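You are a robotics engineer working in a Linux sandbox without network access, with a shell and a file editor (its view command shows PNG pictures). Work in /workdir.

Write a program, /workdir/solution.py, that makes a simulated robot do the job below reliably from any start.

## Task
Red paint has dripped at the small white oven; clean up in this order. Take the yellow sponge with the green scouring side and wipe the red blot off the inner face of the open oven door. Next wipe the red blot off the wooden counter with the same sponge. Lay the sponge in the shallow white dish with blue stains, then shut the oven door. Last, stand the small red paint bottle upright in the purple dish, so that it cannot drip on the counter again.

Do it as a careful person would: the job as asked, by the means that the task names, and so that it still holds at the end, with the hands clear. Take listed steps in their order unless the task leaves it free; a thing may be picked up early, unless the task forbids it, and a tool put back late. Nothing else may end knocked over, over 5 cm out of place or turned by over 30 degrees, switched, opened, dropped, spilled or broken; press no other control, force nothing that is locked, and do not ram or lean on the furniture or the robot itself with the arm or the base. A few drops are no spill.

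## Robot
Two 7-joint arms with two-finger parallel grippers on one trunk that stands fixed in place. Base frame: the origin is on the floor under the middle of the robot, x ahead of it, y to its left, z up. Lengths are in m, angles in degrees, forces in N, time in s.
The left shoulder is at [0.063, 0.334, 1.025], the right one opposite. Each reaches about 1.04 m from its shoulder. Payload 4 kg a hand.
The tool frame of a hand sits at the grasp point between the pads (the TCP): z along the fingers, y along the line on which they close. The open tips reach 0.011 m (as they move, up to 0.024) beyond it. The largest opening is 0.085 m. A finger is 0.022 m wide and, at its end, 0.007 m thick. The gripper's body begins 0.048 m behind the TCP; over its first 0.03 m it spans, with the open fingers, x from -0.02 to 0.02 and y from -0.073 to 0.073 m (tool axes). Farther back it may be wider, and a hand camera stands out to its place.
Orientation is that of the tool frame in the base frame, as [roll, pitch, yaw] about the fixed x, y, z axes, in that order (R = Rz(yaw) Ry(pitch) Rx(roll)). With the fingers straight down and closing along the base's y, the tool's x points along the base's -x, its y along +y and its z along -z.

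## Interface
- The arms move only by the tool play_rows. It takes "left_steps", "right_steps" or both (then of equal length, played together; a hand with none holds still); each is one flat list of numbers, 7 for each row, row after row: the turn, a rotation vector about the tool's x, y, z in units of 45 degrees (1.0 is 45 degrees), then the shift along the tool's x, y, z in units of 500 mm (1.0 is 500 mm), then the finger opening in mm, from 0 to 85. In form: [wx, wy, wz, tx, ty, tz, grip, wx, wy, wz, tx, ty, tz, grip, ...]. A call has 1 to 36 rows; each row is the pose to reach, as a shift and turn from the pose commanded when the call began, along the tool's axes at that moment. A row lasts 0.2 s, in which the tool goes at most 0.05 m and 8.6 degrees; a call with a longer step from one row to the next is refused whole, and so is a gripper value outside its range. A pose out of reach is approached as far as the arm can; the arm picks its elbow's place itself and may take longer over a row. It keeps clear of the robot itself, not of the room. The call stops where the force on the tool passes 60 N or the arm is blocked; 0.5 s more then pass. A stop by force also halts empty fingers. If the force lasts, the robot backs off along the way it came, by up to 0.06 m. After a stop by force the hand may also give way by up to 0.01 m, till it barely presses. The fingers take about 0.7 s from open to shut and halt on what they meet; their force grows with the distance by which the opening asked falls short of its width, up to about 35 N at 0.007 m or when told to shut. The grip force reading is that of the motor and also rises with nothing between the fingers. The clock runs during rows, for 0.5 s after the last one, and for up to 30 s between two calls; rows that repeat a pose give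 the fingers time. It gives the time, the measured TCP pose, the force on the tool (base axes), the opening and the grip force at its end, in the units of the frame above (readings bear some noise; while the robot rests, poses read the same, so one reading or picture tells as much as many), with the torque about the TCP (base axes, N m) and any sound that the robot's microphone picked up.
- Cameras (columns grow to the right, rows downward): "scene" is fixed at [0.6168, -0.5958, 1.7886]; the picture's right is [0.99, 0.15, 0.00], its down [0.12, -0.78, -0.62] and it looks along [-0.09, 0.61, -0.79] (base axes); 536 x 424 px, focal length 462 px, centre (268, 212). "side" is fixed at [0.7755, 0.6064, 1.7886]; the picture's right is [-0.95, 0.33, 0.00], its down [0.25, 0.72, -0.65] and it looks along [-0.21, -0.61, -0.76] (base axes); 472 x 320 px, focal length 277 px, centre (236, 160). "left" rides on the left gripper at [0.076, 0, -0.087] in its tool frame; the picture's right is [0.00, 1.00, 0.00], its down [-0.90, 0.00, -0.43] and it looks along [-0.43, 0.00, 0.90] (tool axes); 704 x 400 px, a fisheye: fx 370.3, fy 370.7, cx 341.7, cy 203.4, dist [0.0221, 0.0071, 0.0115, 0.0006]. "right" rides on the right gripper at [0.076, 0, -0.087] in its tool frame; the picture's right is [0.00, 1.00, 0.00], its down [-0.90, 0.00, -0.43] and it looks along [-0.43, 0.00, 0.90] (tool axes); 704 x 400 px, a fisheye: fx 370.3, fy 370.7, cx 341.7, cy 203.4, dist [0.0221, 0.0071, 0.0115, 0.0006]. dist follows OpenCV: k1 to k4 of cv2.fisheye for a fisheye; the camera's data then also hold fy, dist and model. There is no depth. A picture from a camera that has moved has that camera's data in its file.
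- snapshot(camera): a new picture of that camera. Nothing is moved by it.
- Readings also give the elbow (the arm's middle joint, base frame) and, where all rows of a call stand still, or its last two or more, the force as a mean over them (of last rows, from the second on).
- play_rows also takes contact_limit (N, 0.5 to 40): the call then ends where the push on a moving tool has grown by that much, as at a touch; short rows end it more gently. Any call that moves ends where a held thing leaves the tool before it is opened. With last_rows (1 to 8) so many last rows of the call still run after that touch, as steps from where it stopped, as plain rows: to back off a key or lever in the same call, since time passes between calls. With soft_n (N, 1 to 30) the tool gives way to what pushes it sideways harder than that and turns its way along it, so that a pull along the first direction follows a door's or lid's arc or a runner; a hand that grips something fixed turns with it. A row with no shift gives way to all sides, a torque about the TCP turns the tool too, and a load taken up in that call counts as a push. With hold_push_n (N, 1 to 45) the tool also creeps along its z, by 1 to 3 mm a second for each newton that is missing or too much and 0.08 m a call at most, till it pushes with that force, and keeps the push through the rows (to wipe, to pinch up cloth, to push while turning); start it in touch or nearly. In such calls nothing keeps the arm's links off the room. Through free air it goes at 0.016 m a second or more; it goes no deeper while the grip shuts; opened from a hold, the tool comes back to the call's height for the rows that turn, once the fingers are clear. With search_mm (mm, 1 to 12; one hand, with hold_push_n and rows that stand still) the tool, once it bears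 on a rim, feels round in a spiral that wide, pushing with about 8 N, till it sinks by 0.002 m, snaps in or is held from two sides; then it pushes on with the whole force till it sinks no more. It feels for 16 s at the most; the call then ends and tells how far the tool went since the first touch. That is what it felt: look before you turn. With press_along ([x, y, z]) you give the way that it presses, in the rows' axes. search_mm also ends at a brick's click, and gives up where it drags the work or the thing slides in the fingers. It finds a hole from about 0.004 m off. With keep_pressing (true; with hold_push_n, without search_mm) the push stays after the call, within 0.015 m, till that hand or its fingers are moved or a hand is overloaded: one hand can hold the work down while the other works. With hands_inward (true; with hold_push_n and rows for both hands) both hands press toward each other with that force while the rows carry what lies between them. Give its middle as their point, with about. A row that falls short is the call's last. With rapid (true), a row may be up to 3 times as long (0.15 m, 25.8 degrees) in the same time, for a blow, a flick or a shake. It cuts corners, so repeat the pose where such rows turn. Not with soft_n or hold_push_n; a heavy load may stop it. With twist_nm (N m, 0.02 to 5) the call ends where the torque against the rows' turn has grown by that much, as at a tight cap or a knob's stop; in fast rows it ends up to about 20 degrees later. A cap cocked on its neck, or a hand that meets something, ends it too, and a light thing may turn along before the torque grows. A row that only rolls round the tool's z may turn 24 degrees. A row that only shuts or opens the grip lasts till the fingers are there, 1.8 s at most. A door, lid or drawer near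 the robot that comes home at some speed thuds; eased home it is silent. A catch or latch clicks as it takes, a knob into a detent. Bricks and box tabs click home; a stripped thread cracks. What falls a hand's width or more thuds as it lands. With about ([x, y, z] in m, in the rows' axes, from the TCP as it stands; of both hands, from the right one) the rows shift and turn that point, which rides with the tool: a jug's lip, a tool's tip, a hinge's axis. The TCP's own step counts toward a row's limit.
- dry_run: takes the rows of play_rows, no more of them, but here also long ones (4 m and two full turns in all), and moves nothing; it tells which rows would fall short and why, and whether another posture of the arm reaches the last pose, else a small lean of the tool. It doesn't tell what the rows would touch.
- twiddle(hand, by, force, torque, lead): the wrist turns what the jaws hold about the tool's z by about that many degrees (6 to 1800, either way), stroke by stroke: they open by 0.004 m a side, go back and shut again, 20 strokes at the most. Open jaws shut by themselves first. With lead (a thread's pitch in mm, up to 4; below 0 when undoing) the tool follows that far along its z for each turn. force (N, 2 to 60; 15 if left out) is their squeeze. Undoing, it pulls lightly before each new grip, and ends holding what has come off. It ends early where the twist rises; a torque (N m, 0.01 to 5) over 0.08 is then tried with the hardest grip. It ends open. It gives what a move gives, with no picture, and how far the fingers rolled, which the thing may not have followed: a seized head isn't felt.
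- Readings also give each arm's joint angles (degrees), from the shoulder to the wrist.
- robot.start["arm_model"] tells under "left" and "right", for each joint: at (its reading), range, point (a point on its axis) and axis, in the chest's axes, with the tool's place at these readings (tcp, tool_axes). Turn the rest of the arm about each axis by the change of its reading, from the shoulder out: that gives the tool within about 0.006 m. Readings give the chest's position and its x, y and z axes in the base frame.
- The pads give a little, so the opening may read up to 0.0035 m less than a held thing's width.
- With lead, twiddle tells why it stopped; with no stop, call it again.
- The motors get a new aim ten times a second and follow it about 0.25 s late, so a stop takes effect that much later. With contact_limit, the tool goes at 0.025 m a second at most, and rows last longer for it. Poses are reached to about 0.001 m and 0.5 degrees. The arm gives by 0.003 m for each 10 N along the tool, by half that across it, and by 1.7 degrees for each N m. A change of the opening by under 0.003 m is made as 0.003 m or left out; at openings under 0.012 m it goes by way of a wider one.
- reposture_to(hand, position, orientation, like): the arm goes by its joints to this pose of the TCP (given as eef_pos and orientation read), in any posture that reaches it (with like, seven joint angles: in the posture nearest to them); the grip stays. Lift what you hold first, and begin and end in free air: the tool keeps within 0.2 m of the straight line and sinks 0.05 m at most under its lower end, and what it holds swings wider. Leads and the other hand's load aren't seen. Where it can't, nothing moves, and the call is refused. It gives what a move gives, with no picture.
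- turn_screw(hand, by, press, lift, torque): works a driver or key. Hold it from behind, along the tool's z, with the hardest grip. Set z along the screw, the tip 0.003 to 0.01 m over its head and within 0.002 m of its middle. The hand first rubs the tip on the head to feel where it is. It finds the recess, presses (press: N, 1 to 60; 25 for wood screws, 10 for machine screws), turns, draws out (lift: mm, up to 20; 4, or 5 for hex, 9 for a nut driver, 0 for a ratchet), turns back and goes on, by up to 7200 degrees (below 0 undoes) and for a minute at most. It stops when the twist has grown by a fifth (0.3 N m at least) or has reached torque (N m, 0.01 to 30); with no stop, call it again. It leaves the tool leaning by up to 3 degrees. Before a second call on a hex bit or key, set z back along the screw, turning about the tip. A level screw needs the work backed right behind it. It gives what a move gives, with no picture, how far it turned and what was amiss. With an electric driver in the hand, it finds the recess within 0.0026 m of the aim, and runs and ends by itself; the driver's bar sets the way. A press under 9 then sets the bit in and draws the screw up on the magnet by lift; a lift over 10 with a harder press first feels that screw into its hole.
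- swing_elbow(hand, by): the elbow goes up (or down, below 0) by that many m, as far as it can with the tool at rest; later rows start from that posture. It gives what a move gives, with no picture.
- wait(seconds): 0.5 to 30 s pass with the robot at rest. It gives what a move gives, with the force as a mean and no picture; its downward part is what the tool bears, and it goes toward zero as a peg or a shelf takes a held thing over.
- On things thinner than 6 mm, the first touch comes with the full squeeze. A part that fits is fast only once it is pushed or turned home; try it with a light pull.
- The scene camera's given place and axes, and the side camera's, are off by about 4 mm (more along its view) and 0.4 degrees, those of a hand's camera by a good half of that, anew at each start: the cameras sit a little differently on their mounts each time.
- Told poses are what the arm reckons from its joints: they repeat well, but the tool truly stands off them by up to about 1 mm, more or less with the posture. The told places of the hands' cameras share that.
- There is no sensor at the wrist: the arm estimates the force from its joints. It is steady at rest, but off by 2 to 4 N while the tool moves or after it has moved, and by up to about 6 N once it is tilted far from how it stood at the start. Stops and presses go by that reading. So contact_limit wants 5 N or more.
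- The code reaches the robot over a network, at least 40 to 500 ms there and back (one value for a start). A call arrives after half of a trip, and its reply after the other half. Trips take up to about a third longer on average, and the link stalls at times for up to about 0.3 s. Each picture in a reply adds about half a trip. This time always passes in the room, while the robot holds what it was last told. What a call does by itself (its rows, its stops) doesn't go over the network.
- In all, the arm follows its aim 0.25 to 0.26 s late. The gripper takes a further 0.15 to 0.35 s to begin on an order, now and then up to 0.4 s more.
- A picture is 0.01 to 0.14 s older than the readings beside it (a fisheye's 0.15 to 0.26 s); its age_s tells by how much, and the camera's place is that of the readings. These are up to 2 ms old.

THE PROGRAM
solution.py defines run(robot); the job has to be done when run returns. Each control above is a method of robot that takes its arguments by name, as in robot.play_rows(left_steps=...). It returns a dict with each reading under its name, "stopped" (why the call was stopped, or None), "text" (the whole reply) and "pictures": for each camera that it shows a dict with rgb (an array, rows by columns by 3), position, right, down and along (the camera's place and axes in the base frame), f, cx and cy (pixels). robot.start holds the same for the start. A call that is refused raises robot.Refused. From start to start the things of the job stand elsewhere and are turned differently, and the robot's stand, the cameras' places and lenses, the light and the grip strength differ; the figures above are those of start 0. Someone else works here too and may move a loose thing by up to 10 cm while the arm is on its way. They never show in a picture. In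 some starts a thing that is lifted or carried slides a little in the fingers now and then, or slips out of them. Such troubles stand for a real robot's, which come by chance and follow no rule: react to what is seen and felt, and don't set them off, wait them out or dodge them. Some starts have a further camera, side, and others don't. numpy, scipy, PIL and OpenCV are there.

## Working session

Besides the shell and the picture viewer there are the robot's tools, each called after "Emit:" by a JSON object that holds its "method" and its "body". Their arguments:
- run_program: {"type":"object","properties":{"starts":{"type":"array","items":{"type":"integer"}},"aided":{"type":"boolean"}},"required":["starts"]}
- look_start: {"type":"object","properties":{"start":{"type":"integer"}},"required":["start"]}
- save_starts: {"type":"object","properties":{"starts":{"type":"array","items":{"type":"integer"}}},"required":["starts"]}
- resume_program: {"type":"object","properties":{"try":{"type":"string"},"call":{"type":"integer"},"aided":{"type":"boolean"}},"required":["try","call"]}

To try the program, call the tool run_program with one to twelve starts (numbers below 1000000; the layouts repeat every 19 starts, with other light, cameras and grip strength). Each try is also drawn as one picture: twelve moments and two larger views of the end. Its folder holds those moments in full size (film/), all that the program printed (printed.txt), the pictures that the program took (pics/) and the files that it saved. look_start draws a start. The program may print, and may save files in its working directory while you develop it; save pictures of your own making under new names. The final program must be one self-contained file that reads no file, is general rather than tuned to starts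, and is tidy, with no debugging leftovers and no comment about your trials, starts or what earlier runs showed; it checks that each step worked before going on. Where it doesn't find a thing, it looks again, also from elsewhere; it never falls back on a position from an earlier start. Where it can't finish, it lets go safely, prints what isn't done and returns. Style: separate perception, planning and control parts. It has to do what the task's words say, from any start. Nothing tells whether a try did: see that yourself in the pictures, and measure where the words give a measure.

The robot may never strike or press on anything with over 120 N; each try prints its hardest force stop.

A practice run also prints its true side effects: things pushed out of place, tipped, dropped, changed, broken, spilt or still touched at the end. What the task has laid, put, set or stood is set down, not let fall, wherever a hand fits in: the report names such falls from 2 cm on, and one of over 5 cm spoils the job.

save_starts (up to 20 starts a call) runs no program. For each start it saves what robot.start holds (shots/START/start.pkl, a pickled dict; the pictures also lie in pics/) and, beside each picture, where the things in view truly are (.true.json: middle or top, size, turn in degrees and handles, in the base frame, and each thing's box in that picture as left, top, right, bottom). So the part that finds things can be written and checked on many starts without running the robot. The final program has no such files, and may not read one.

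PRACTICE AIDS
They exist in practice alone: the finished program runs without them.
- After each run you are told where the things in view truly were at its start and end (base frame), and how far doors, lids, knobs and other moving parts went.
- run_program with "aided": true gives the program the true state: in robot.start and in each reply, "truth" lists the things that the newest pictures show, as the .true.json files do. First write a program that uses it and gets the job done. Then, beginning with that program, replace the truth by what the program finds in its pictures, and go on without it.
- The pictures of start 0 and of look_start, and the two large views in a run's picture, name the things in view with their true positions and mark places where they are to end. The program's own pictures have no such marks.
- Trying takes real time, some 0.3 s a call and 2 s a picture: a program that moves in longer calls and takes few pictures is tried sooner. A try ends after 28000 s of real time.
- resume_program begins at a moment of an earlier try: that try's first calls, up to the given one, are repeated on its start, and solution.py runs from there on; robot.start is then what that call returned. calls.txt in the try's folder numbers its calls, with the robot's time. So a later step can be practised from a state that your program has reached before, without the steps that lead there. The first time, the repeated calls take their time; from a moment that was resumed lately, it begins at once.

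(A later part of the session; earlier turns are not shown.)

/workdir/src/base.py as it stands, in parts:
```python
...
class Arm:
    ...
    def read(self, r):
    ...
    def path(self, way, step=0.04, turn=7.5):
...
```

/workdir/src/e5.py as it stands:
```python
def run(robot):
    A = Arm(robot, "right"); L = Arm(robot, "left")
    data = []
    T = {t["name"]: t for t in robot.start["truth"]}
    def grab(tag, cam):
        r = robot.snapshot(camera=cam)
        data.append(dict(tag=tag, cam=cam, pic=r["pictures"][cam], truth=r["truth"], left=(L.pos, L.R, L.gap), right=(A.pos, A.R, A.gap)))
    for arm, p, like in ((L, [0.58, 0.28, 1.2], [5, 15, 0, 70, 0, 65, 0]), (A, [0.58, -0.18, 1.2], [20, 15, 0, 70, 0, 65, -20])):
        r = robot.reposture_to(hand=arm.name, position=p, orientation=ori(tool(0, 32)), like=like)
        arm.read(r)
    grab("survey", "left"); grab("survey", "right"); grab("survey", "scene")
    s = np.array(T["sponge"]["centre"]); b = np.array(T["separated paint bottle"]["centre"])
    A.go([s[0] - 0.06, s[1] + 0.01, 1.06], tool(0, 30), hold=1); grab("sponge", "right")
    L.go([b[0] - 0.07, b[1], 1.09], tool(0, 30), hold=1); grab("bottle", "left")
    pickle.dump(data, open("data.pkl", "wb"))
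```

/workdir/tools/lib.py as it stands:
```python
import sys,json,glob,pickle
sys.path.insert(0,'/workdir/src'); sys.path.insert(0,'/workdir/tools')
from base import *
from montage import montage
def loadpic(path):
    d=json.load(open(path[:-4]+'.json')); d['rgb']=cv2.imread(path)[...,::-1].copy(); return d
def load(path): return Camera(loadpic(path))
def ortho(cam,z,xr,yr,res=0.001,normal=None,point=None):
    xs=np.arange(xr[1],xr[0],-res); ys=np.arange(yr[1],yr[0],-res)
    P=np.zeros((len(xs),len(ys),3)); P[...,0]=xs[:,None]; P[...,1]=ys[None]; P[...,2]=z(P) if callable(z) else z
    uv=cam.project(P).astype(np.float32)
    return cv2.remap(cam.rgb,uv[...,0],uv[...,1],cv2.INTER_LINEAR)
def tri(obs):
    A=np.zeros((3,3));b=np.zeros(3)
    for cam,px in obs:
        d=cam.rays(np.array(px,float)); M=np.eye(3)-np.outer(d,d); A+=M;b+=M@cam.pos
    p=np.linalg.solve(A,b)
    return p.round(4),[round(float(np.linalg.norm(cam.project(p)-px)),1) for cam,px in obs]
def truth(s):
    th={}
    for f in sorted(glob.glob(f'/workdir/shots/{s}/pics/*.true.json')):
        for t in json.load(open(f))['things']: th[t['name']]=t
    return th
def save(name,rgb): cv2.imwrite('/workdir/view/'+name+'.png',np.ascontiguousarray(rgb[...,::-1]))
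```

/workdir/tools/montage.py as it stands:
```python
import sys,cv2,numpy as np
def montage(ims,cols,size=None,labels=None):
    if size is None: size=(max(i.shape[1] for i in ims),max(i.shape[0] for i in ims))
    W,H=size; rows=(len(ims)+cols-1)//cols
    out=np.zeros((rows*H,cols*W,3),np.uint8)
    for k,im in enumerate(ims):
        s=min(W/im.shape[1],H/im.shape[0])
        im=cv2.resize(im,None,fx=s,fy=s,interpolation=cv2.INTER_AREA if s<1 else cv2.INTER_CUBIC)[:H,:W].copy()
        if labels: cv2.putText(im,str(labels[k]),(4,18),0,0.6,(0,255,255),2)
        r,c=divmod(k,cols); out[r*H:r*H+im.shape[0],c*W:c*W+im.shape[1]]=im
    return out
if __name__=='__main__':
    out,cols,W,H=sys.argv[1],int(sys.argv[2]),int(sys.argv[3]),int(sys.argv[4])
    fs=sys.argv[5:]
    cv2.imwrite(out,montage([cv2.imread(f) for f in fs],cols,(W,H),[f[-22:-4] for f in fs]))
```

View /workdir/view/a.png

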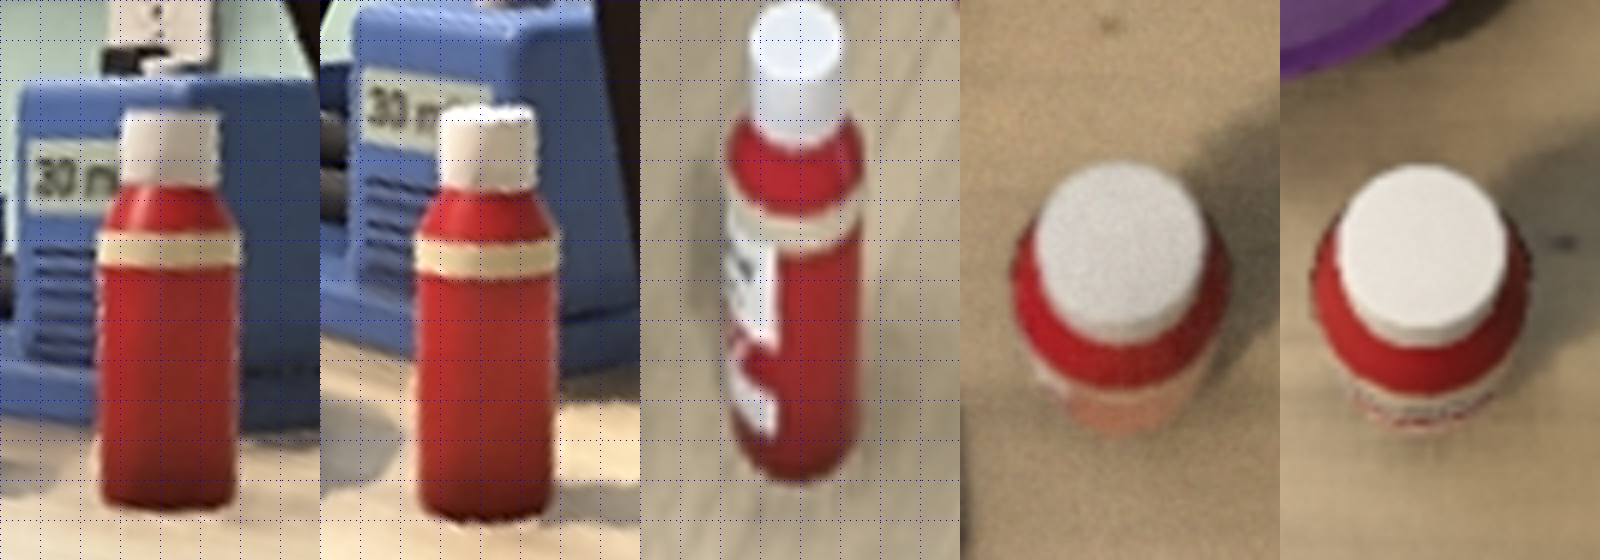

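```bash
cd /workdir; cat > src/p0.py <<'E'
"""Wipe the paint off the oven door and the counter, put the sponge away, shut the door, stow the bottle.

The right hand works with the sponge and shuts the door; the left hand moves the bottle.
The file has five parts: shapes, perception, planning, control, and the job that ties them together.
Lengths are in metres and angles in degrees, in the robot's base frame.
"""
import itertools
import math
from dataclasses import dataclass, field

import cv2
import numpy as np
from scipy.spatial.transform import Rotation

# ======================================================================================
# Shapes: frames, and the sizes of the things and of the hand
# ======================================================================================

X, Y, Z = np.eye(3)
COUNTER_Z = 0.90


def unit(v):
    return np.asarray(v, float) / np.linalg.norm(v)


def rot(axis, degrees):
    return Rotation.from_rotvec(unit(axis) * math.radians(degrees)).as_matrix()


def tool_axes(heading, lean):
    """Fingers down, tipped forward by `lean` with the camera on top, pointing toward `heading`."""
    return rot(Z, heading) @ rot(Y, -lean) @ np.diag([1.0, -1.0, -1.0])


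def bearing(v):
    return math.degrees(math.atan2(v[1], v[0]))


def wrap(degrees):
    return (degrees + 180) % 360 - 180


def flat_distance(a, b):
    return float(np.hypot(a[0] - b[0], a[1] - b[1]))


class Pose:
    """A rigid frame. `a * b` chains two frames, `a(points)` maps local points outward."""

    def __init__(self, p, R=None):
        self.p = np.array(p, float)
        self.R = np.eye(3) if R is None else np.array(R, float)

    def __mul__(self, other):
        return Pose(self(other.p), self.R @ other.R)

    def __call__(self, points):
        return np.asarray(points, float) @ self.R.T + self.p

    def local(self, points):
        return (np.asarray(points, float) - self.p) @ self.R

    def inverse(self):
        return Pose(-self.R.T @ self.p, self.R.T)

    def shifted(self, offset):
        return Pose(self.p + offset, self.R)

    def steps_to(self, goal, step, turn):
        """Poses up to and including `goal`, at most `step` and `turn` apart."""
        spin = Rotation.from_matrix(self.R.T @ goal.R).as_rotvec()
        count = max(1, math.ceil(max(np.linalg.norm(goal.p - self.p) / step,
                                     math.degrees(np.linalg.norm(spin)) / turn)))
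        return [Pose(self.p + (goal.p - self.p) * share, self.R @ Rotation.from_rotvec(spin * share).as_matrix())
                for share in np.arange(1, count + 1) / count]


def ring(radius, z, count=20):
    angle = np.arange(count) * 2 * np.pi / count
    return np.stack([radius * np.cos(angle), radius * np.sin(angle), np.full(count, z)], 1)


def box_points(low, high, spacing=0.012):
    """Points on the faces of a box."""
    axes = [np.linspace(a, b, max(2, math.ceil((b - a) / spacing) + 1)) for a, b in zip(low, high)]
    grid = np.stack(np.meshgrid(*axes, indexing="ij"), -1).reshape(-1, 3)
    return grid[(np.isclose(grid, low) | np.isclose(grid, high)).any(1)]


def box_distance(points, low, high):
    """Signed distance from points to a box."""
    excess = np.maximum(np.asarray(low) - points, points - np.asarray(high))
    return np.linalg.norm(np.maximum(excess, 0), axis=-1) + np.minimum(excess.max(-1), 0)


def column_distance(sideways, above):
    """Signed distance to an upright column, from the distances to its wall and to its top."""
    return np.hypot(np.maximum(sideways, 0), np.maximum(above, 0)) + np.minimum(np.maximum(sideways, above), 0)


@dataclass
class Sponge:
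    """Its frame sits in the middle of the face it rests on: x along its length, z up."""
    FLAT = (0.090, 0.060, 0.032)
    ON_EDGE = (0.090, 0.032, 0.060)
    ON_END = (0.060, 0.032, 0.090)

    pose: Pose
    size: tuple = FLAT

    @property
    def bounds(self):
        length, width, height = self.size
        return (-length / 2, -width / 2, 0.0), (length / 2, width / 2, height)

    def outline(self):
        return box_points(*self.bounds, spacing=0.02)

    def distance(self, points):
        return box_distance(self.pose.local(points), *self.bounds)


@dataclass
class Bottle:
    """Its frame sits in the middle of its foot, z toward the cap."""
    RADIUS = 0.0175
    HEIGHT = 0.098
    BODY = np.vstack([ring(0.0170, 0.001), ring(0.0170, 0.059)])
    SHOULDER = np.vstack([ring(0.0168, 0.068), ring(0.0110, 0.079)])
    CAP = np.vstack([ring(0.0120, 0.079), ring(0.0120, 0.098)])

    pose: Pose

    @property
    def tilt(self):
        return math.degrees(math.acos(np.clip(self.pose.R[2, 2], -1, 1)))

    @property
    def middle(self):
        return self.pose(Z * self.HEIGHT / 2)

    def outline(self):
        return np.vstack([self.BODY, ring(self.RADIUS, 0.03), self.SHOULDER, self.CAP])

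    def distance(self, points):
        local = self.pose.local(points)
        return column_distance(np.hypot(local[..., 0], local[..., 1]) - self.RADIUS,
                               np.abs(local[..., 2] - self.HEIGHT / 2) - self.HEIGHT / 2)


@dataclass
class Dish:
    RADIUS = 0.0645
    WHITE_HEIGHT = 0.020
    PURPLE_HEIGHT = 0.036
    FLOOR = 0.004

    centre: np.ndarray
    height: float

    def outline(self):
        return self.centre + np.vstack([ring(self.RADIUS, self.height), ring(0.04, 0.0)])

    def distance(self, points):
        local = points - self.centre
        radial = np.hypot(local[..., 0], local[..., 1])
        return column_distance(radial - self.RADIUS, local[..., 2] - self.height)

    def wall_distance(self, points):
        """Like `distance`, but the hollow counts as free."""
        local = points - self.centre
        radial = np.hypot(local[..., 0], local[..., 1])
        inside = self.FLOOR + (self.height - self.FLOOR) * np.clip((radial - 0.043) / 0.018, 0, 1)
        return column_distance(radial - self.RADIUS, local[..., 2] - inside)


@dataclass
class Door:
    """The oven's drop-down door. `hinge` has x into the oven and y along the hinge, to the left."""
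    WIDTH = 0.348
    LENGTH = 0.238
    THICKNESS = 0.012
    HINGE_HEIGHT = 0.022
    OPEN = 82.7
    OVEN = ((0.004, -0.28, -0.03), (0.33, 0.178, 0.25))

    hinge: Pose
    angle: float = OPEN

    def leaf(self, angle=None):
        """Frame in the leaf's middle plane: x from the free edge toward the hinge, z out of the inner face."""
        return self.hinge * Pose(np.zeros(3), rot(Y, 90 - (self.angle if angle is None else angle)))

    @property
    def face(self):
        return self.leaf() * Pose(Z * self.THICKNESS / 2)

    @property
    def bounds(self):
        return (-self.LENGTH, -self.WIDTH / 2, -self.THICKNESS / 2), (0.0, self.WIDTH / 2, self.THICKNESS / 2)

    def covers(self, points, inset=0.0):
        local = self.face.local(points)
        return ((np.abs(local[..., 0] + self.LENGTH / 2) < self.LENGTH / 2 - inset)
                & (np.abs(local[..., 1]) < self.WIDTH / 2 - inset))

    def distance(self, points):
        return box_distance(self.leaf().local(points), *self.bounds)

    def oven_distance(self, points):
        return box_distance(self.hinge.local(points), *self.OVEN)


@dataclass
class Blot:
    """Paint on a surface; `pose` sits in its middle, z out of the surface."""
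    pose: Pose
    area: float
    radius: float


def tip_reach(opening):
    """How far the fingertips stand beyond the tool's origin."""
    return 0.024 - 0.013 * (opening / 0.085) ** 2


def finger_parts(opening):
    """Convex pieces of both fingers, each as points in the tool frame."""
    tip, inner = tip_reach(opening), opening / 2
    knuckle = 0.062 + 0.13 * opening
    sections = [(tip, inner, inner + 0.007, 0.011), (tip - 0.012, inner, inner + 0.014, 0.011),
                (tip - 0.037, inner, inner + 0.017, 0.012), (tip - 0.046, inner - 0.002, inner + 0.028, 0.018),
                (-0.060, 0.002, knuckle, 0.020), (-0.085, 0.0, 0.066, 0.028)]
    parts = []
    for side in (1, -1):
        corners = [np.array([[x * half, side * y, z] for x in (-1, 0, 1) for y in (near, (near + far) / 2, far)])
                   for z, near, far, half in sections]
        parts += [np.vstack([a + (b - a) * share for share in np.linspace(0, 1, 4)])
                  for a, b in zip(corners, corners[1:])]
    return parts


def hand_points(opening):
    """Points on the whole hand, with its camera and the wrist, in the tool frame."""
    wrist = [ring(0.046, z, 12) for z in np.arange(-0.085, -0.32, -0.025)]
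    camera = box_points((0.04, -0.025, -0.125), (0.10, 0.025, -0.075), spacing=0.025)
    return np.vstack(finger_parts(opening) + wrist + [camera])


E
cat > src/p1.py <<'E'
# ======================================================================================
# Perception: find the things in calibrated pictures by fitting their shapes
# ======================================================================================

WORK_AREA = ((0.40, 1.00), (-0.70, 0.70))


def ramp(value, low, high):
    return np.clip((value - low) / (high - low), 0, 1)


class View:
    """One picture with its camera model and colour maps. `hidden` marks the hand's own fingers."""

    def __init__(self, picture, hand=None, opening=0.085):
        self.position = np.asarray(picture["position"], float)
        self.axes = np.array([picture["right"], picture["down"], picture["along"]], float)
        self.focal = np.array([picture["f"], picture.get("fy", picture["f"])], float)
        self.centre = np.array([picture["cx"], picture["cy"]], float)
        self.distortion = np.asarray(picture["dist"], float) if picture.get("model") == "fisheye" else None
        self.rgb = cv2.GaussianBlur(np.asarray(picture["rgb"], np.float32) / 255, (0, 0), 0.7)
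        self.shape = self.rgb.shape[:2]
        self.log = np.log(self.rgb + 0.03)
        hue, saturation, self.value = cv2.split(cv2.cvtColor(self.rgb, cv2.COLOR_RGB2HSV))

        def tint(middle, half_width, weak, strong, darkest):
            return (ramp(np.abs(wrap(hue - middle)), half_width + 3, half_width - 3)
                    * ramp(saturation, weak, strong) * ramp(self.value, darkest, darkest + 0.04))

        self.red = tint(-3, 13, 0.25, 0.45, 0.14)
        self.green = tint(125, 45, 0.17, 0.27, 0.05)
        self.yellow = tint(50, 11, 0.43, 0.57, 0.12)
        self.purple = tint(295, 35, 0.13, 0.23, 0.08)
        self.blue = tint(220, 22, 0.32, 0.45, 0.08)
        self.pale = ramp(saturation, 0.20, 0.10) * ramp(self.value, 0.25, 0.40)
        self.hidden = np.zeros(self.shape, bool)
        if hand is not None:
            fingers = np.any([self.silhouette(hand(part)) for part in finger_parts(opening)], axis=0)
            self.hidden = grow(fingers, 7)

    def _bend(self, angle):
        return angle * np.polyval(np.r_[self.distortion[::-1], 1.0], angle ** 2)

    def project(self, points):
        local = (np.asarray(points, float) - self.position) @ self.axes.T
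        if self.distortion is None:
            scale = 1 / np.maximum(local[..., 2], 1e-2)
        else:
            radial = np.maximum(np.hypot(local[..., 0], local[..., 1]), 1e-9)
            scale = self._bend(np.minimum(np.arctan2(radial, local[..., 2]), 1.5)) / radial
        return local[..., :2] * scale[..., None] * self.focal + self.centre

    def on_plane(self, pixels, plane):
        """Where the rays of these pixels meet the xy plane of a frame."""
        offset = (np.asarray(pixels, float) - self.centre) / self.focal
        if self.distortion is not None:
            radial = np.maximum(np.linalg.norm(offset, axis=-1, keepdims=True), 1e-9)
            table = np.linspace(0, 1.5, 600)
            offset = offset * np.tan(np.interp(radial, self._bend(table), table)) / radial
        rays = np.concatenate([offset, np.ones(offset.shape[:-1] + (1,))], -1) @ self.axes
        normal = plane.R[:, 2]
        return self.position + rays * ((plane.p - self.position) @ normal / np.minimum(rays @ normal, -1e-3))[..., None]

    def sample(self, image, points, outside=0.0):
        """Values of an image where a two-dimensional array of points shows."""
        pixels = self.project(points).astype(np.float32)
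        return cv2.remap(np.asarray(image, np.float32), pixels[..., 0], pixels[..., 1], cv2.INTER_LINEAR,
                         borderMode=cv2.BORDER_CONSTANT, borderValue=(outside,) * 3)

    def sees(self, points):
        return self.sample(~self.hidden, points) > 0.99

    def silhouette(self, points, window=None):
        """Mask of a convex body, over the picture or over a (left, top, right, bottom) window of it."""
        return fill_hull(self.project(points), window or (0, 0, self.shape[1], self.shape[0]))

    def window(self, points):
        pixels = self.project(points)
        size = self.shape[::-1]
        return (*np.clip(pixels.min(0) - 1, 0, size).astype(int), *np.clip(pixels.max(0) + 2, 0, size).astype(int))


def fill_hull(pixels, window):
    left, top, right, bottom = window
    mask = np.zeros((bottom - top, right - left), np.uint8)
    if mask.size:
        corners = np.round(np.clip(pixels - (left, top), -3000, 3000) * 16).astype(np.int32)
        cv2.fillConvexPoly(mask, cv2.convexHull(corners), 1, cv2.LINE_8, 4)
    return mask > 0


def crop(image, window):
    left, top, right, bottom = window
    return image[top:bottom, left:right]


def disc(radius):
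    return cv2.getStructuringElement(cv2.MORPH_ELLIPSE, (2 * radius + 1, 2 * radius + 1))


def grow(mask, radius):
    return cv2.dilate(mask.astype(np.uint8), disc(radius)) > 0


def level(z):
    return Pose(Z * z)


def grid(plane, x_range, y_range, spacing):
    xs, ys = np.meshgrid(np.arange(*x_range, spacing), np.arange(*y_range, spacing), indexing="ij")
    return plane(np.stack([xs, ys, np.zeros_like(xs)], -1))


def patches(mask, least, join=0):
    """Masks of the connected patches with at least `least` cells, the largest first."""
    count, labels = cv2.connectedComponents(grow(mask, join).astype(np.uint8))
    sizes = np.bincount(labels[mask], minlength=count)
    return [(labels == index) & mask for index in np.argsort(-sizes) if index and sizes[index] >= least]


def climb(score, start, steps, halvings=4):
    """Pattern search for the parameters with the highest score."""
    best, steps = np.array(start, float), np.array(steps, float)
    top = score(best)
    for _ in range(halvings + 1):
        for _ in range(12):
            before = top
            for index, sign in itertools.product(range(len(best)), (1, -1)):
                trial = best.copy()
                trial[index] += sign * steps[index]
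                value = score(trial)
                if value > top:
                    best, top = trial, value
            if top == before:
                break
        steps /= 2
    return best, top


def edge_contrast(view, points, outward, width):
    """For each row of edge points: how much brighter it is on their outer side (0 to 1), and the share in view."""
    bright = view.log[..., 0]
    outer, inner = points + outward * width, points - outward * width
    seen = view.sees(outer) & view.sees(inner)
    step = view.sample(bright, outer) - view.sample(bright, inner)
    return (np.tanh(np.maximum(step, 0) / 0.7) * seen).sum(-1) / np.maximum(seen.sum(-1), 1), seen.mean(-1)


def find_door(view):
    """The open door, from the two sides and the free edge of its dark frame."""
    along, across = np.linspace(-Door.LENGTH + 0.01, -0.03, 12), np.linspace(-0.16, 0.16, 16)
    edges = [(np.stack([along, along * 0 + side * Door.WIDTH / 2, along * 0], 1), side * Y) for side in (1, -1)]
    edges.append((np.stack([across * 0 - Door.LENGTH, across, across * 0], 1), -X))

    def door_at(x, y, yaw):
        return Door(Pose((x, y, COUNTER_Z + Door.HINGE_HEIGHT), rot(Z, yaw)))

    def contrasts(door, width, shifts=np.zeros((1, 3))):
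        face = door.face
        found = [edge_contrast(view, face(points) + shifts[:, None], face.R @ outward, width)
                 for points, outward in edges]
        return np.array([contrast * ramp(share, 0.2, 0.5) for contrast, share in found])

    shifts = grid(level(0), (0.62, 1.02), (-0.6, 0.6), 0.01).reshape(-1, 3)
    rough = []
    for yaw in range(-20, 21, 4):
        scores = contrasts(door_at(0, 0, yaw), 0.009, shifts).mean(0)
        rough.append((scores.max(), (*shifts[scores.argmax()][:2], yaw)))
    params = max(rough)[1]
    for width in (0.005, 0.002):
        params, _ = climb(lambda v: contrasts(door_at(*v), width).mean(), params, (width, width, 1.0))
    door = door_at(*params)
    return door if contrasts(door, 0.004).min() > 0.4 else None


def door_angle(view, door):
    """How far the door stands open, from its left edge, in a view from the left of it."""
    along = np.linspace(-Door.LENGTH + 0.01, -0.05, 16)
    edge = np.stack([along, along * 0 + Door.WIDTH / 2, along * 0 + Door.THICKNESS / 2], 1)
    angles = np.arange(0.0, Door.OPEN + 2, 1.0)
    points = np.array([door.leaf(angle)(edge) for angle in angles])
    outward = np.cross(points[:, -1] - points[:, 0], points[:, 0] - view.position)
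    outward *= np.sign(outward @ door.hinge.R[:, 1])[:, None] / np.linalg.norm(outward, axis=1, keepdims=True)
    contrast, share = edge_contrast(view, points, outward[:, None], 0.005)
    scores = contrast * ramp(share, 0.2, 0.5)
    return float(angles[scores.argmax()]) if scores.max() > 0.4 else None


def oven_mask(view, door):
    return view.silhouette(door.hinge(box_points(*Door.OVEN, spacing=0.05)))


def sponge_fitter(view, cover):
    """A function that rates a guess of the sponge: 1 if it explains all that is green or yellow near it."""
    colour = np.maximum(view.green, view.yellow)
    evidence = np.where(view.hidden | cover, colour * (colour > 0.5), 2 * colour - 1)

    def overlap(sponge):
        points = sponge.pose(box_points(*sponge.bounds, spacing=0.045) * (0.97, 0.97, 1))
        window = view.window(points)
        return float(crop(evidence, window)[view.silhouette(points, window)].sum())

    return overlap, colour


def find_sponge(view, door, dishes=()):
    """The sponge on the counter, on the door or in a dish; part of it may be under the door."""
    no_cover = np.zeros(view.shape, bool)
    under_door = sponge_fitter(view, view.silhouette(door.leaf()(box_points(*door.bounds, spacing=0.03))))
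    in_the_open = sponge_fitter(view, no_cover)
    colour = in_the_open[1] * ~oven_mask(view, door)
    places = grid(level(COUNTER_Z + 0.04), *WORK_AREA, 0.003)
    green = view.sample(view.green, places) > 0.5
    found = []
    for patch in patches(view.sample(colour, places) > 0.5, least=90, join=1)[:6]:
        if patch.sum() > 2000 or not (green[patch].mean() > 0.08 or patch.sum() > 350):
            continue
        seed = places[patch].mean(0)
        ground = level(COUNTER_Z + 0.007 * any(flat_distance(seed, dish.centre) < 0.04 for dish in dishes))
        supports = [(ground, under_door[0])] if not door.covers(seed, 0.03) else []
        if door.covers(seed, -0.01) and door.angle > 60:
            supports.append((door.face, in_the_open[0]))
        fits = []
        for (plane, overlap), size in itertools.product(supports, (Sponge.FLAT, Sponge.ON_EDGE, Sponge.ON_END)):
            start = plane.local(view.on_plane(view.project(seed), plane * level(size[2] * 0.8)))

            def sponge_at(v, plane=plane, size=size):
                return Sponge(plane * Pose((v[0], v[1], 0), rot(Z, v[2])), size)

            def score(v, overlap=overlap, sponge_at=sponge_at):
                return overlap(sponge_at(v))

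            rough = max((climb(score, (start[0], start[1], yaw), (0.01, 0.01, 8), 1) for yaw in range(0, 180, 45)),
                        key=lambda fit: fit[1])
            params, top = climb(score, rough[0], (0.003, 0.003, 3), 3)
            fits.append((top * (1.0 if size == Sponge.FLAT else 0.96), sponge_at(params)))
        if fits:
            top, sponge = max(fits, key=lambda fit: fit[0])
            mask = view.silhouette(sponge.pose(sponge.outline()))
            quality = top / max((colour * grow(mask, 12)).sum(), 0.35 * mask.sum(), 1)
            found.append((quality + 0.5 * min(green[patch].mean(), 0.4), quality, sponge))
    found = [entry for entry in found if entry[1] > 0.6]
    return max(found, key=lambda entry: entry[0])[2] if found else None


def bottle_overlap(view, bottle):
    """How well a guess of the bottle matches the picture: red body and shoulder, pale cap."""
    body, shoulder, cap = (bottle.pose(part) for part in (Bottle.BODY, Bottle.SHOULDER, Bottle.CAP))
    window = view.window(np.vstack([body, cap]))
    seen, red, pale = (crop(image, window) for image in (~view.hidden, view.red, view.pale))
    on_body, on_shoulder, on_cap = (view.silhouette(part, window) for part in (body, shoulder, cap))
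    if bottle.pose.local(view.position)[2] > Bottle.HEIGHT:
        on_shoulder &= ~on_cap
        on_body &= ~(on_cap | on_shoulder)
    else:
        on_shoulder &= ~on_body
        on_cap &= ~(on_body | on_shoulder)
    total = ((1.25 * red - 0.25)[on_body & seen].sum() + (2.5 * red - 1.0)[on_shoulder & seen].sum()
             + (0.9 * pale - 0.3 - red)[on_cap & seen].sum())
    return float(total), int(((on_body | on_shoulder | on_cap) & seen).sum())


def bottle_match(views, bottle):
    """Matching area, in square centimetres at the bottle, summed over the views."""
    return sum(bottle_overlap(view, bottle)[0] * (100 * np.linalg.norm(bottle.middle - view.position) / view.focal[0]) ** 2
               for view in views)


def find_bottle(views, door, dishes=()):
    """The red bottle, upright or lying. The first view proposes places and all views judge them."""
    view = views[0]
    places = grid(level(COUNTER_Z + 0.04), *WORK_AREA, 0.002)
    red = view.sample(view.red * ~oven_mask(view, door) * ~view.hidden, places) > 0.6
    found = []
    for patch in patches(red, least=25, join=6)[:5]:
        seed = places[patch].mean(0)
        ground = COUNTER_Z + Dish.FLOOR * any(flat_distance(seed, dish.centre) < 0.04 for dish in dishes)

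        def upright(v, ground=ground):
            return Bottle(Pose((v[0], v[1], ground)))

        def lying(v, ground=ground):
            axes = rot(Z, v[2]) @ rot(Y, 90)
            return Bottle(Pose((v[0], v[1], ground + Bottle.RADIUS) - axes[:, 2] * 0.038, axes))

        def spot(z, seed=seed):
            return view.on_plane(view.project(seed), level(COUNTER_Z + z))[:2]

        guesses = [(upright, spot(z), (0.006, 0.006)) for z in (0.02, 0.045, 0.07)]
        guesses += [(lying, (*spot(0.02), yaw), (0.006, 0.006, 12)) for yaw in range(0, 360, 60)]
        rough = [(*climb(lambda v: bottle_match(views, model(v)), start, steps, 1), model, steps)
                 for model, start, steps in guesses]
        params, _, model, steps = max(rough, key=lambda fit: fit[1])
        params, _ = climb(lambda v: bottle_match(views, model(v)), params, np.array(steps) / 3, 3)
        bottle = model(params)
        shares = [total / area for total, area in (bottle_overlap(v, bottle) for v in views) if area > 60]
        if shares and np.mean(shares) > 0.22:
            found.append((bottle_match(views, bottle), bottle))
    return max(found, key=lambda entry: entry[0])[1] if found else None


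def rim_response(view, places, spacing, cover):
    """For each place: how much of a circle of a dish's radius round it follows edges in the picture."""
    image = view.sample(view.log, places)
    seen = ~grow(view.sample(~(view.hidden | cover), places) < 0.99, 2)
    dx, dy = (cv2.Sobel(image, cv2.CV_32F, *order, ksize=3, scale=1 / 8) for order in ((0, 1), (1, 0)))
    cos2, sin2 = (dx * dx - dy * dy).sum(-1), (2 * dx * dy).sum(-1)
    weight = seen / (np.hypot(cos2, sin2) + 0.03 ** 2)
    reach = int(Dish.RADIUS / spacing) + 4
    kx, ky = np.mgrid[-reach:reach + 1, -reach:reach + 1] * spacing
    band = np.exp(-0.5 * ((np.hypot(kx, ky) - Dish.RADIUS) / 0.0015) ** 2)
    band, angle = band / band.sum(), np.arctan2(ky, kx)

    def convolve(values, kernel):
        return cv2.filter2D(values.astype(np.float32), -1, kernel.astype(np.float32), borderType=cv2.BORDER_CONSTANT)

    response = convolve(cos2 * weight, band * np.cos(2 * angle)) + convolve(sin2 * weight, band * np.sin(2 * angle))
    return response / np.maximum(convolve(seen, band), 0.5)


def find_dish(view, height, near=None, cover=None):
    """The white or the purple dish, by its rim and its colour. With `near`, only the rim close to there counts."""
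    spacing = 0.0015
    area = WORK_AREA if near is None else [(value - 0.11, value + 0.11) for value in near[:2]]
    places = grid(level(COUNTER_Z + height - 0.001), *area, spacing)
    score = rim_response(view, places, spacing, np.zeros(view.shape, bool) if cover is None else cover)

    def share_inside(values):
        return cv2.blur(view.sample(values * ~view.hidden, places), (50, 50))

    if near is not None:
        score *= np.hypot(places[..., 0] - near[0], places[..., 1] - near[1]) < 0.03
    elif height == Dish.PURPLE_HEIGHT:
        score *= ramp(share_inside(view.purple), 0.15, 0.4)
    else:
        coolness = view.log[..., 2] - view.log[..., 0]
        stains = (coolness - cv2.blur(coolness, (31, 31)) > 0.05) & (coolness > -0.05) & (view.value > 0.2)
        score *= ramp(share_inside(stains), 0.005, 0.04) * ramp(share_inside(view.purple + view.blue), 0.5, 0.3)
    best = np.unravel_index(score.argmax(), score.shape)
    return Dish(np.r_[places[best][:2], COUNTER_Z], height) if score[best] > 0.35 else None


def find_blot(view, surface, allowed):
    """The largest red patch on a surface; `allowed` tells which points belong to it."""
    spacing = 0.001
    corners = surface.local(np.array([[x, y, surface.p[2]] for x in WORK_AREA[0] for y in WORK_AREA[1]]))
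    places = grid(surface, *zip(corners.min(0)[:2], corners.max(0)[:2]), spacing)
    red = (view.sample(view.red * ~view.hidden, places) > 0.3) & allowed(places)
    found = []
    for patch in patches(red, least=60, join=4):
        cells = np.argwhere(patch).astype(np.float32)
        middle, radius = cv2.minEnclosingCircle(cells)
        hue_gap = np.median(view.sample(view.log[..., 2] - view.log[..., 1], places)[patch])
        if radius * spacing < 0.045 and abs(hue_gap) < 0.2:
            area = cv2.contourArea(cv2.convexHull(cells)) * spacing ** 2
            found.append(Blot(Pose(places[round(middle[0]), round(middle[1])], surface.R), area, radius * spacing))
    return found


def find_clutter(view, spacing=0.004):
    """Distance map to the other tall things, which are dark or blue: (origin, spacing, distances)."""
    places = grid(level(COUNTER_Z + 0.10), *WORK_AREA, spacing)
    seen = view.sees(places)
    brightness = view.sample(view.value, places)
    dark = (brightness < 0.55 * np.percentile(brightness[seen], 70)) & seen
    grey = view.sample(np.ptp(view.rgb, axis=-1) / (view.value + 0.02), places) < 0.22
    tall = (dark & grey) | ((view.sample(view.blue, places) > 0.5) & seen)
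    tall = cv2.morphologyEx(tall.astype(np.uint8), cv2.MORPH_CLOSE, disc(2))
    return places, cv2.morphologyEx(tall, cv2.MORPH_OPEN, disc(4)) > 0


E
cat > tools/evalp.py <<'E'
import sys,time; sys.path.insert(0,'/workdir/tools')
import pickle,glob,json
from lib import truth,save,montage
exec(open('/workdir/src/p0.py').read()+open('/workdir/src/p1.py').read())
def mk(e):
    if e['cam'] in('left','right'):
        p,R,g=e[e['cam']]; return View(e['pic'],Pose(p,R),g)
    return View(e['pic'])
def syaw(s):
    c=np.array(s["corners"])[:,:2]; e=max([c[1]-c[0],c[2]-c[1]],key=np.linalg.norm); return bearing(e)
mm=lambda a,b:'None' if a is None else '(%.0f,%.0f)'%tuple((np.array(a[:2])-b[:2])*1000)
if __name__=='__main__':
  ims=[]
  for f in sorted(glob.glob('/workdir/runs/008_*/data.pkl')):
    s=int(f.split('start')[1].split('/')[0]); T=truth(s%19); d=pickle.load(open(f,'rb')); L,R,S,RS,LB=map(mk,d); t0=time.time()
    door=find_door(R); dc=T['clay oven door']; out=[s,'door',mm(door.hinge.p,[dc['pivot'][0],dc['centre'][1]]),round(bearing(door.hinge.R[:,0]),1)]
    for v in (R,RS,L):
        sp=find_sponge(v,door); out+=['sp',mm(sp and sp.pose.p,T['sponge']['centre']),sp and round((bearing(sp.pose.R[:,0])-syaw(T['sponge'])+90)%180-90),sp and sp.size[2]]
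    out.append('\n   ')
    for vs in ([L,R,S],[LB],[LB,S]):
        b=find_bottle(vs,door); out+=['bo',mm(b and b.pose.p,T['separated paint bottle']['centre']),b and round(b.tilt)]
    for v in (R,L,S):
        w=find_dish(v,Dish.WHITE_HEIGHT); p=find_dish(v,Dish.PURPLE_HEIGHT); out+=['w',mm(w and w.centre,T['mixing dish']['centre']),'p',mm(p and p.centre,T['bead sorting dish']['centre'])]
    out.append('\n   ')
    for v in (R,):
        out+=[[(b.pose.p.round(3).tolist(),round(b.area*1e4,1),round(b.radius,3)) for b in find_blot(v,door.face,lambda p:door.covers(p,0.01))]]
        out+=[[(b.pose.p.round(3).tolist(),round(b.area*1e4,1),round(b.radius,3)) for b in find_blot(v,level(0.9),lambda p:~door.covers(p,-0.01))]]
    print(*out,round(time.time()-t0))
    pl,tall=find_clutter(L); im=L.sample(L.rgb,pl); im[tall]=im[tall]*0.5+[0.5,0,0]; im[~L.sees(pl)]*=0.3; ims.append((im[::-1,::-1]*255).astype(np.uint8))
  for v in (L,RS):
    im=v.rgb.copy(); im[v.hidden]=im[v.hidden]*0.7+[0.3,0,0]; ims.append((im*255).astype(np.uint8))
  save('a',montage(ims,3,(525,230)))
E
python3 tools/evalp.py
```

```text
19 door (7,-1) 0.2 sp (0,-1) -1 0.032 sp (-1,1) 0 0.032 sp (2,-1) 1 0.032 
    bo None None bo (1,1) 0 bo None None w (-1,-4) p (0,-6) w (1,1) p (0,0) w (7,-13) p (6,-10) 
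    [([0.632, -0.31, 0.949], 13.7, 0.025), ([0.635, -0.448, 0.948], 3.9, 0.018)] [([0.774, 0.231, 0.9], 10.5, 0.021), ([0.69, 0.25, 0.9], 14.6, 0.038), ([0.612, 0.027, 0.9], 6.1, 0.016), ([0.766, -0.65, 0.9], 1.2, 0.014), ([0.642, -0.498, 0.9], 0.5, 0.009)] 3
20 door (7,3) 0.1 sp (4,4) 0 0.032 sp (-1,3) 1 0.032 sp (1,4) 1 0.032 
    bo (1,2) 0 bo (1,3) 0 bo (1,3) 0 w (2,1) p (4,1) w (1,5) p (1,4) w (4,-11) p (4,-13) 
    [([0.634, -0.307, 0.949], 13.5, 0.025)] [([0.633, 0.248, 0.9], 10.4, 0.02), ([0.615, 0.032, 0.9], 6.4, 0.017), ([0.764, -0.643, 0.9], 1.4, 0.015)] 3
21 door (6,2) -0.2 sp (3,3) 0 0.032 sp (1,5) -1 0.032 sp (3,-8) 3 0.032 
    bo (2,-2) 0 bo (3,-2) 0 bo (3,-3) 0 w (1,0) p (3,-1) w (4,-6) p (4,-5) w (7,0) p (6,-1) 
    [([0.631, -0.257, 0.949], 13.0, 0.024)] [([0.71, 0.195, 0.9], 13.5, 0.04), ([0.614, 0.081, 0.9], 6.2, 0.016), ([0.762, -0.678, 0.9], 1.8, 0.014), ([0.756, -0.603, 0.9], 2.6, 0.026)] 3
22 door (8,-0) -0.4 sp (3,-4) 1 0.032 sp (-0,-2) 1 0.032 sp (3,-3) 0 0.032 
    bo None None bo (2,-3) 0 bo None None w (-1,-4) p (-2,-9) w (2,-1) p (3,-3) w (2,3) p (1,3) 
    [([0.632, -0.257, 0.949], 12.3, 0.024)] [([0.614, 0.075, 0.9], 5.5, 0.016), ([0.765, -0.678, 0.9], 1.4, 0.011), ([0.762, -0.607, 0.9], 1.4, 0.017), ([0.716, 0.151, 0.9], 1.2, 0.015)] 3
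23 door (6,6) 0.1 sp (-1,2) 0 0.032 sp (-2,2) 0 0.032 sp (2,-2) -2 0.032 
    bo None None bo (3,1) 0 bo (2,1) 0 w (-3,1) p (-4,-3) w (3,-1) p (3,0) w (3,4) p (5,5) 
    [([0.631, -0.304, 0.949], 13.5, 0.025), ([0.628, -0.441, 0.949], 1.5, 0.013)] [([0.61, 0.183, 0.9], 10.1, 0.026), ([0.618, 0.237, 0.9], 9.9, 0.02), ([0.61, 0.03, 0.9], 6.3, 0.016), ([0.763, -0.64, 0.9], 0.9, 0.011)] 3
24 door (8,-1) -0.1 sp (4,0) 1 0.032 sp (1,-0) 0 0.032 sp (4,-7) -4 0.032 
    bo None None bo (3,-2) 0 bo (3,-3) 0 w (4,-2) p (3,-2) w (5,-4) p (6,-4) w (2,-5) p (2,-8) 
    [([0.633, -0.31, 0.949], 13.6, 0.025)] [([0.615, 0.029, 0.9], 6.4, 0.017), ([0.738, 0.332, 0.9], 4.6, 0.016), ([0.765, -0.65, 0.9], 1.2, 0.015)] 3
25 door (9,3) 0.3 sp (1,-1) 1 0.032 sp (0,0) 1 0.032 sp (2,-2) 0 0.032 
    bo None None bo (2,3) 0 bo (1,4) 0 w (-2,-2) p (-3,-7) w (2,-1) p (3,2) w (2,8) p (0,8) 
    [([0.634, -0.307, 0.949], 13.1, 0.024), ([0.63, -0.447, 0.949], 1.2, 0.013)] [([0.711, 0.142, 0.9], 8.8, 0.02), ([0.612, 0.027, 0.9], 6.1, 0.016), ([0.674, 0.187, 0.9], 7.6, 0.032), ([0.768, -0.646, 0.9], 1.6, 0.016)] 3
26 door (6,1) -0.3 sp (1,0) -1 0.032 sp (2,1) 1 0.032 sp (4,4) 0 0.032 
    bo (4,-1) 0 bo (2,-2) 0 bo (9,-8) 0 w (1,-2) p (3,-6) w (2,4) p (3,-1) w (11,-7) p (11,-7) 
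    [([0.631, -0.307, 0.949], 13.7, 0.024)] [([0.614, 0.028, 0.9], 6.4, 0.017), ([0.606, 0.323, 0.9], 4.3, 0.016), ([0.761, -0.644, 0.9], 1.1, 0.013), ([0.692, 0.199, 0.9], 1.8, 0.015)] 3
27 door (5,5) 0.5 sp (-2,4) 2 0.032 sp (-4,4) 1 0.032 sp (-3,2) -1 0.032 
    bo (-5,6) 0 bo (0,-1) 0 bo None None w (-2,4) p (-3,2) w (-5,3) p (-3,1) w (-4,3) p (-3,4) 
    [([0.631, -0.357, 0.949], 13.2, 0.025), ([0.633, -0.477, 0.949], 2.4, 0.025)] [([0.508, 0.317, 0.9], 11.0, 0.021), ([0.611, -0.018, 0.9], 5.4, 0.016)] 3
28 door (10,0) 0.1 sp (4,2) 2 0.032 sp (2,2) 1 0.032 sp (2,6) 1 0.032 
    bo (2,3) 0 bo (2,1) 0 bo (2,1) 0 w (5,0) p (5,0) w (-2,6) p (1,2) w (-1,0) p (-1,3) 
    [([0.636, -0.308, 0.949], 13.9, 0.025)] [([0.536, 0.244, 0.9], 15.7, 0.034), ([0.533, 0.306, 0.9], 11.5, 0.021), ([0.616, 0.031, 0.9], 6.7, 0.017), ([0.768, -0.648, 0.9], 1.4, 0.013)] 3
```

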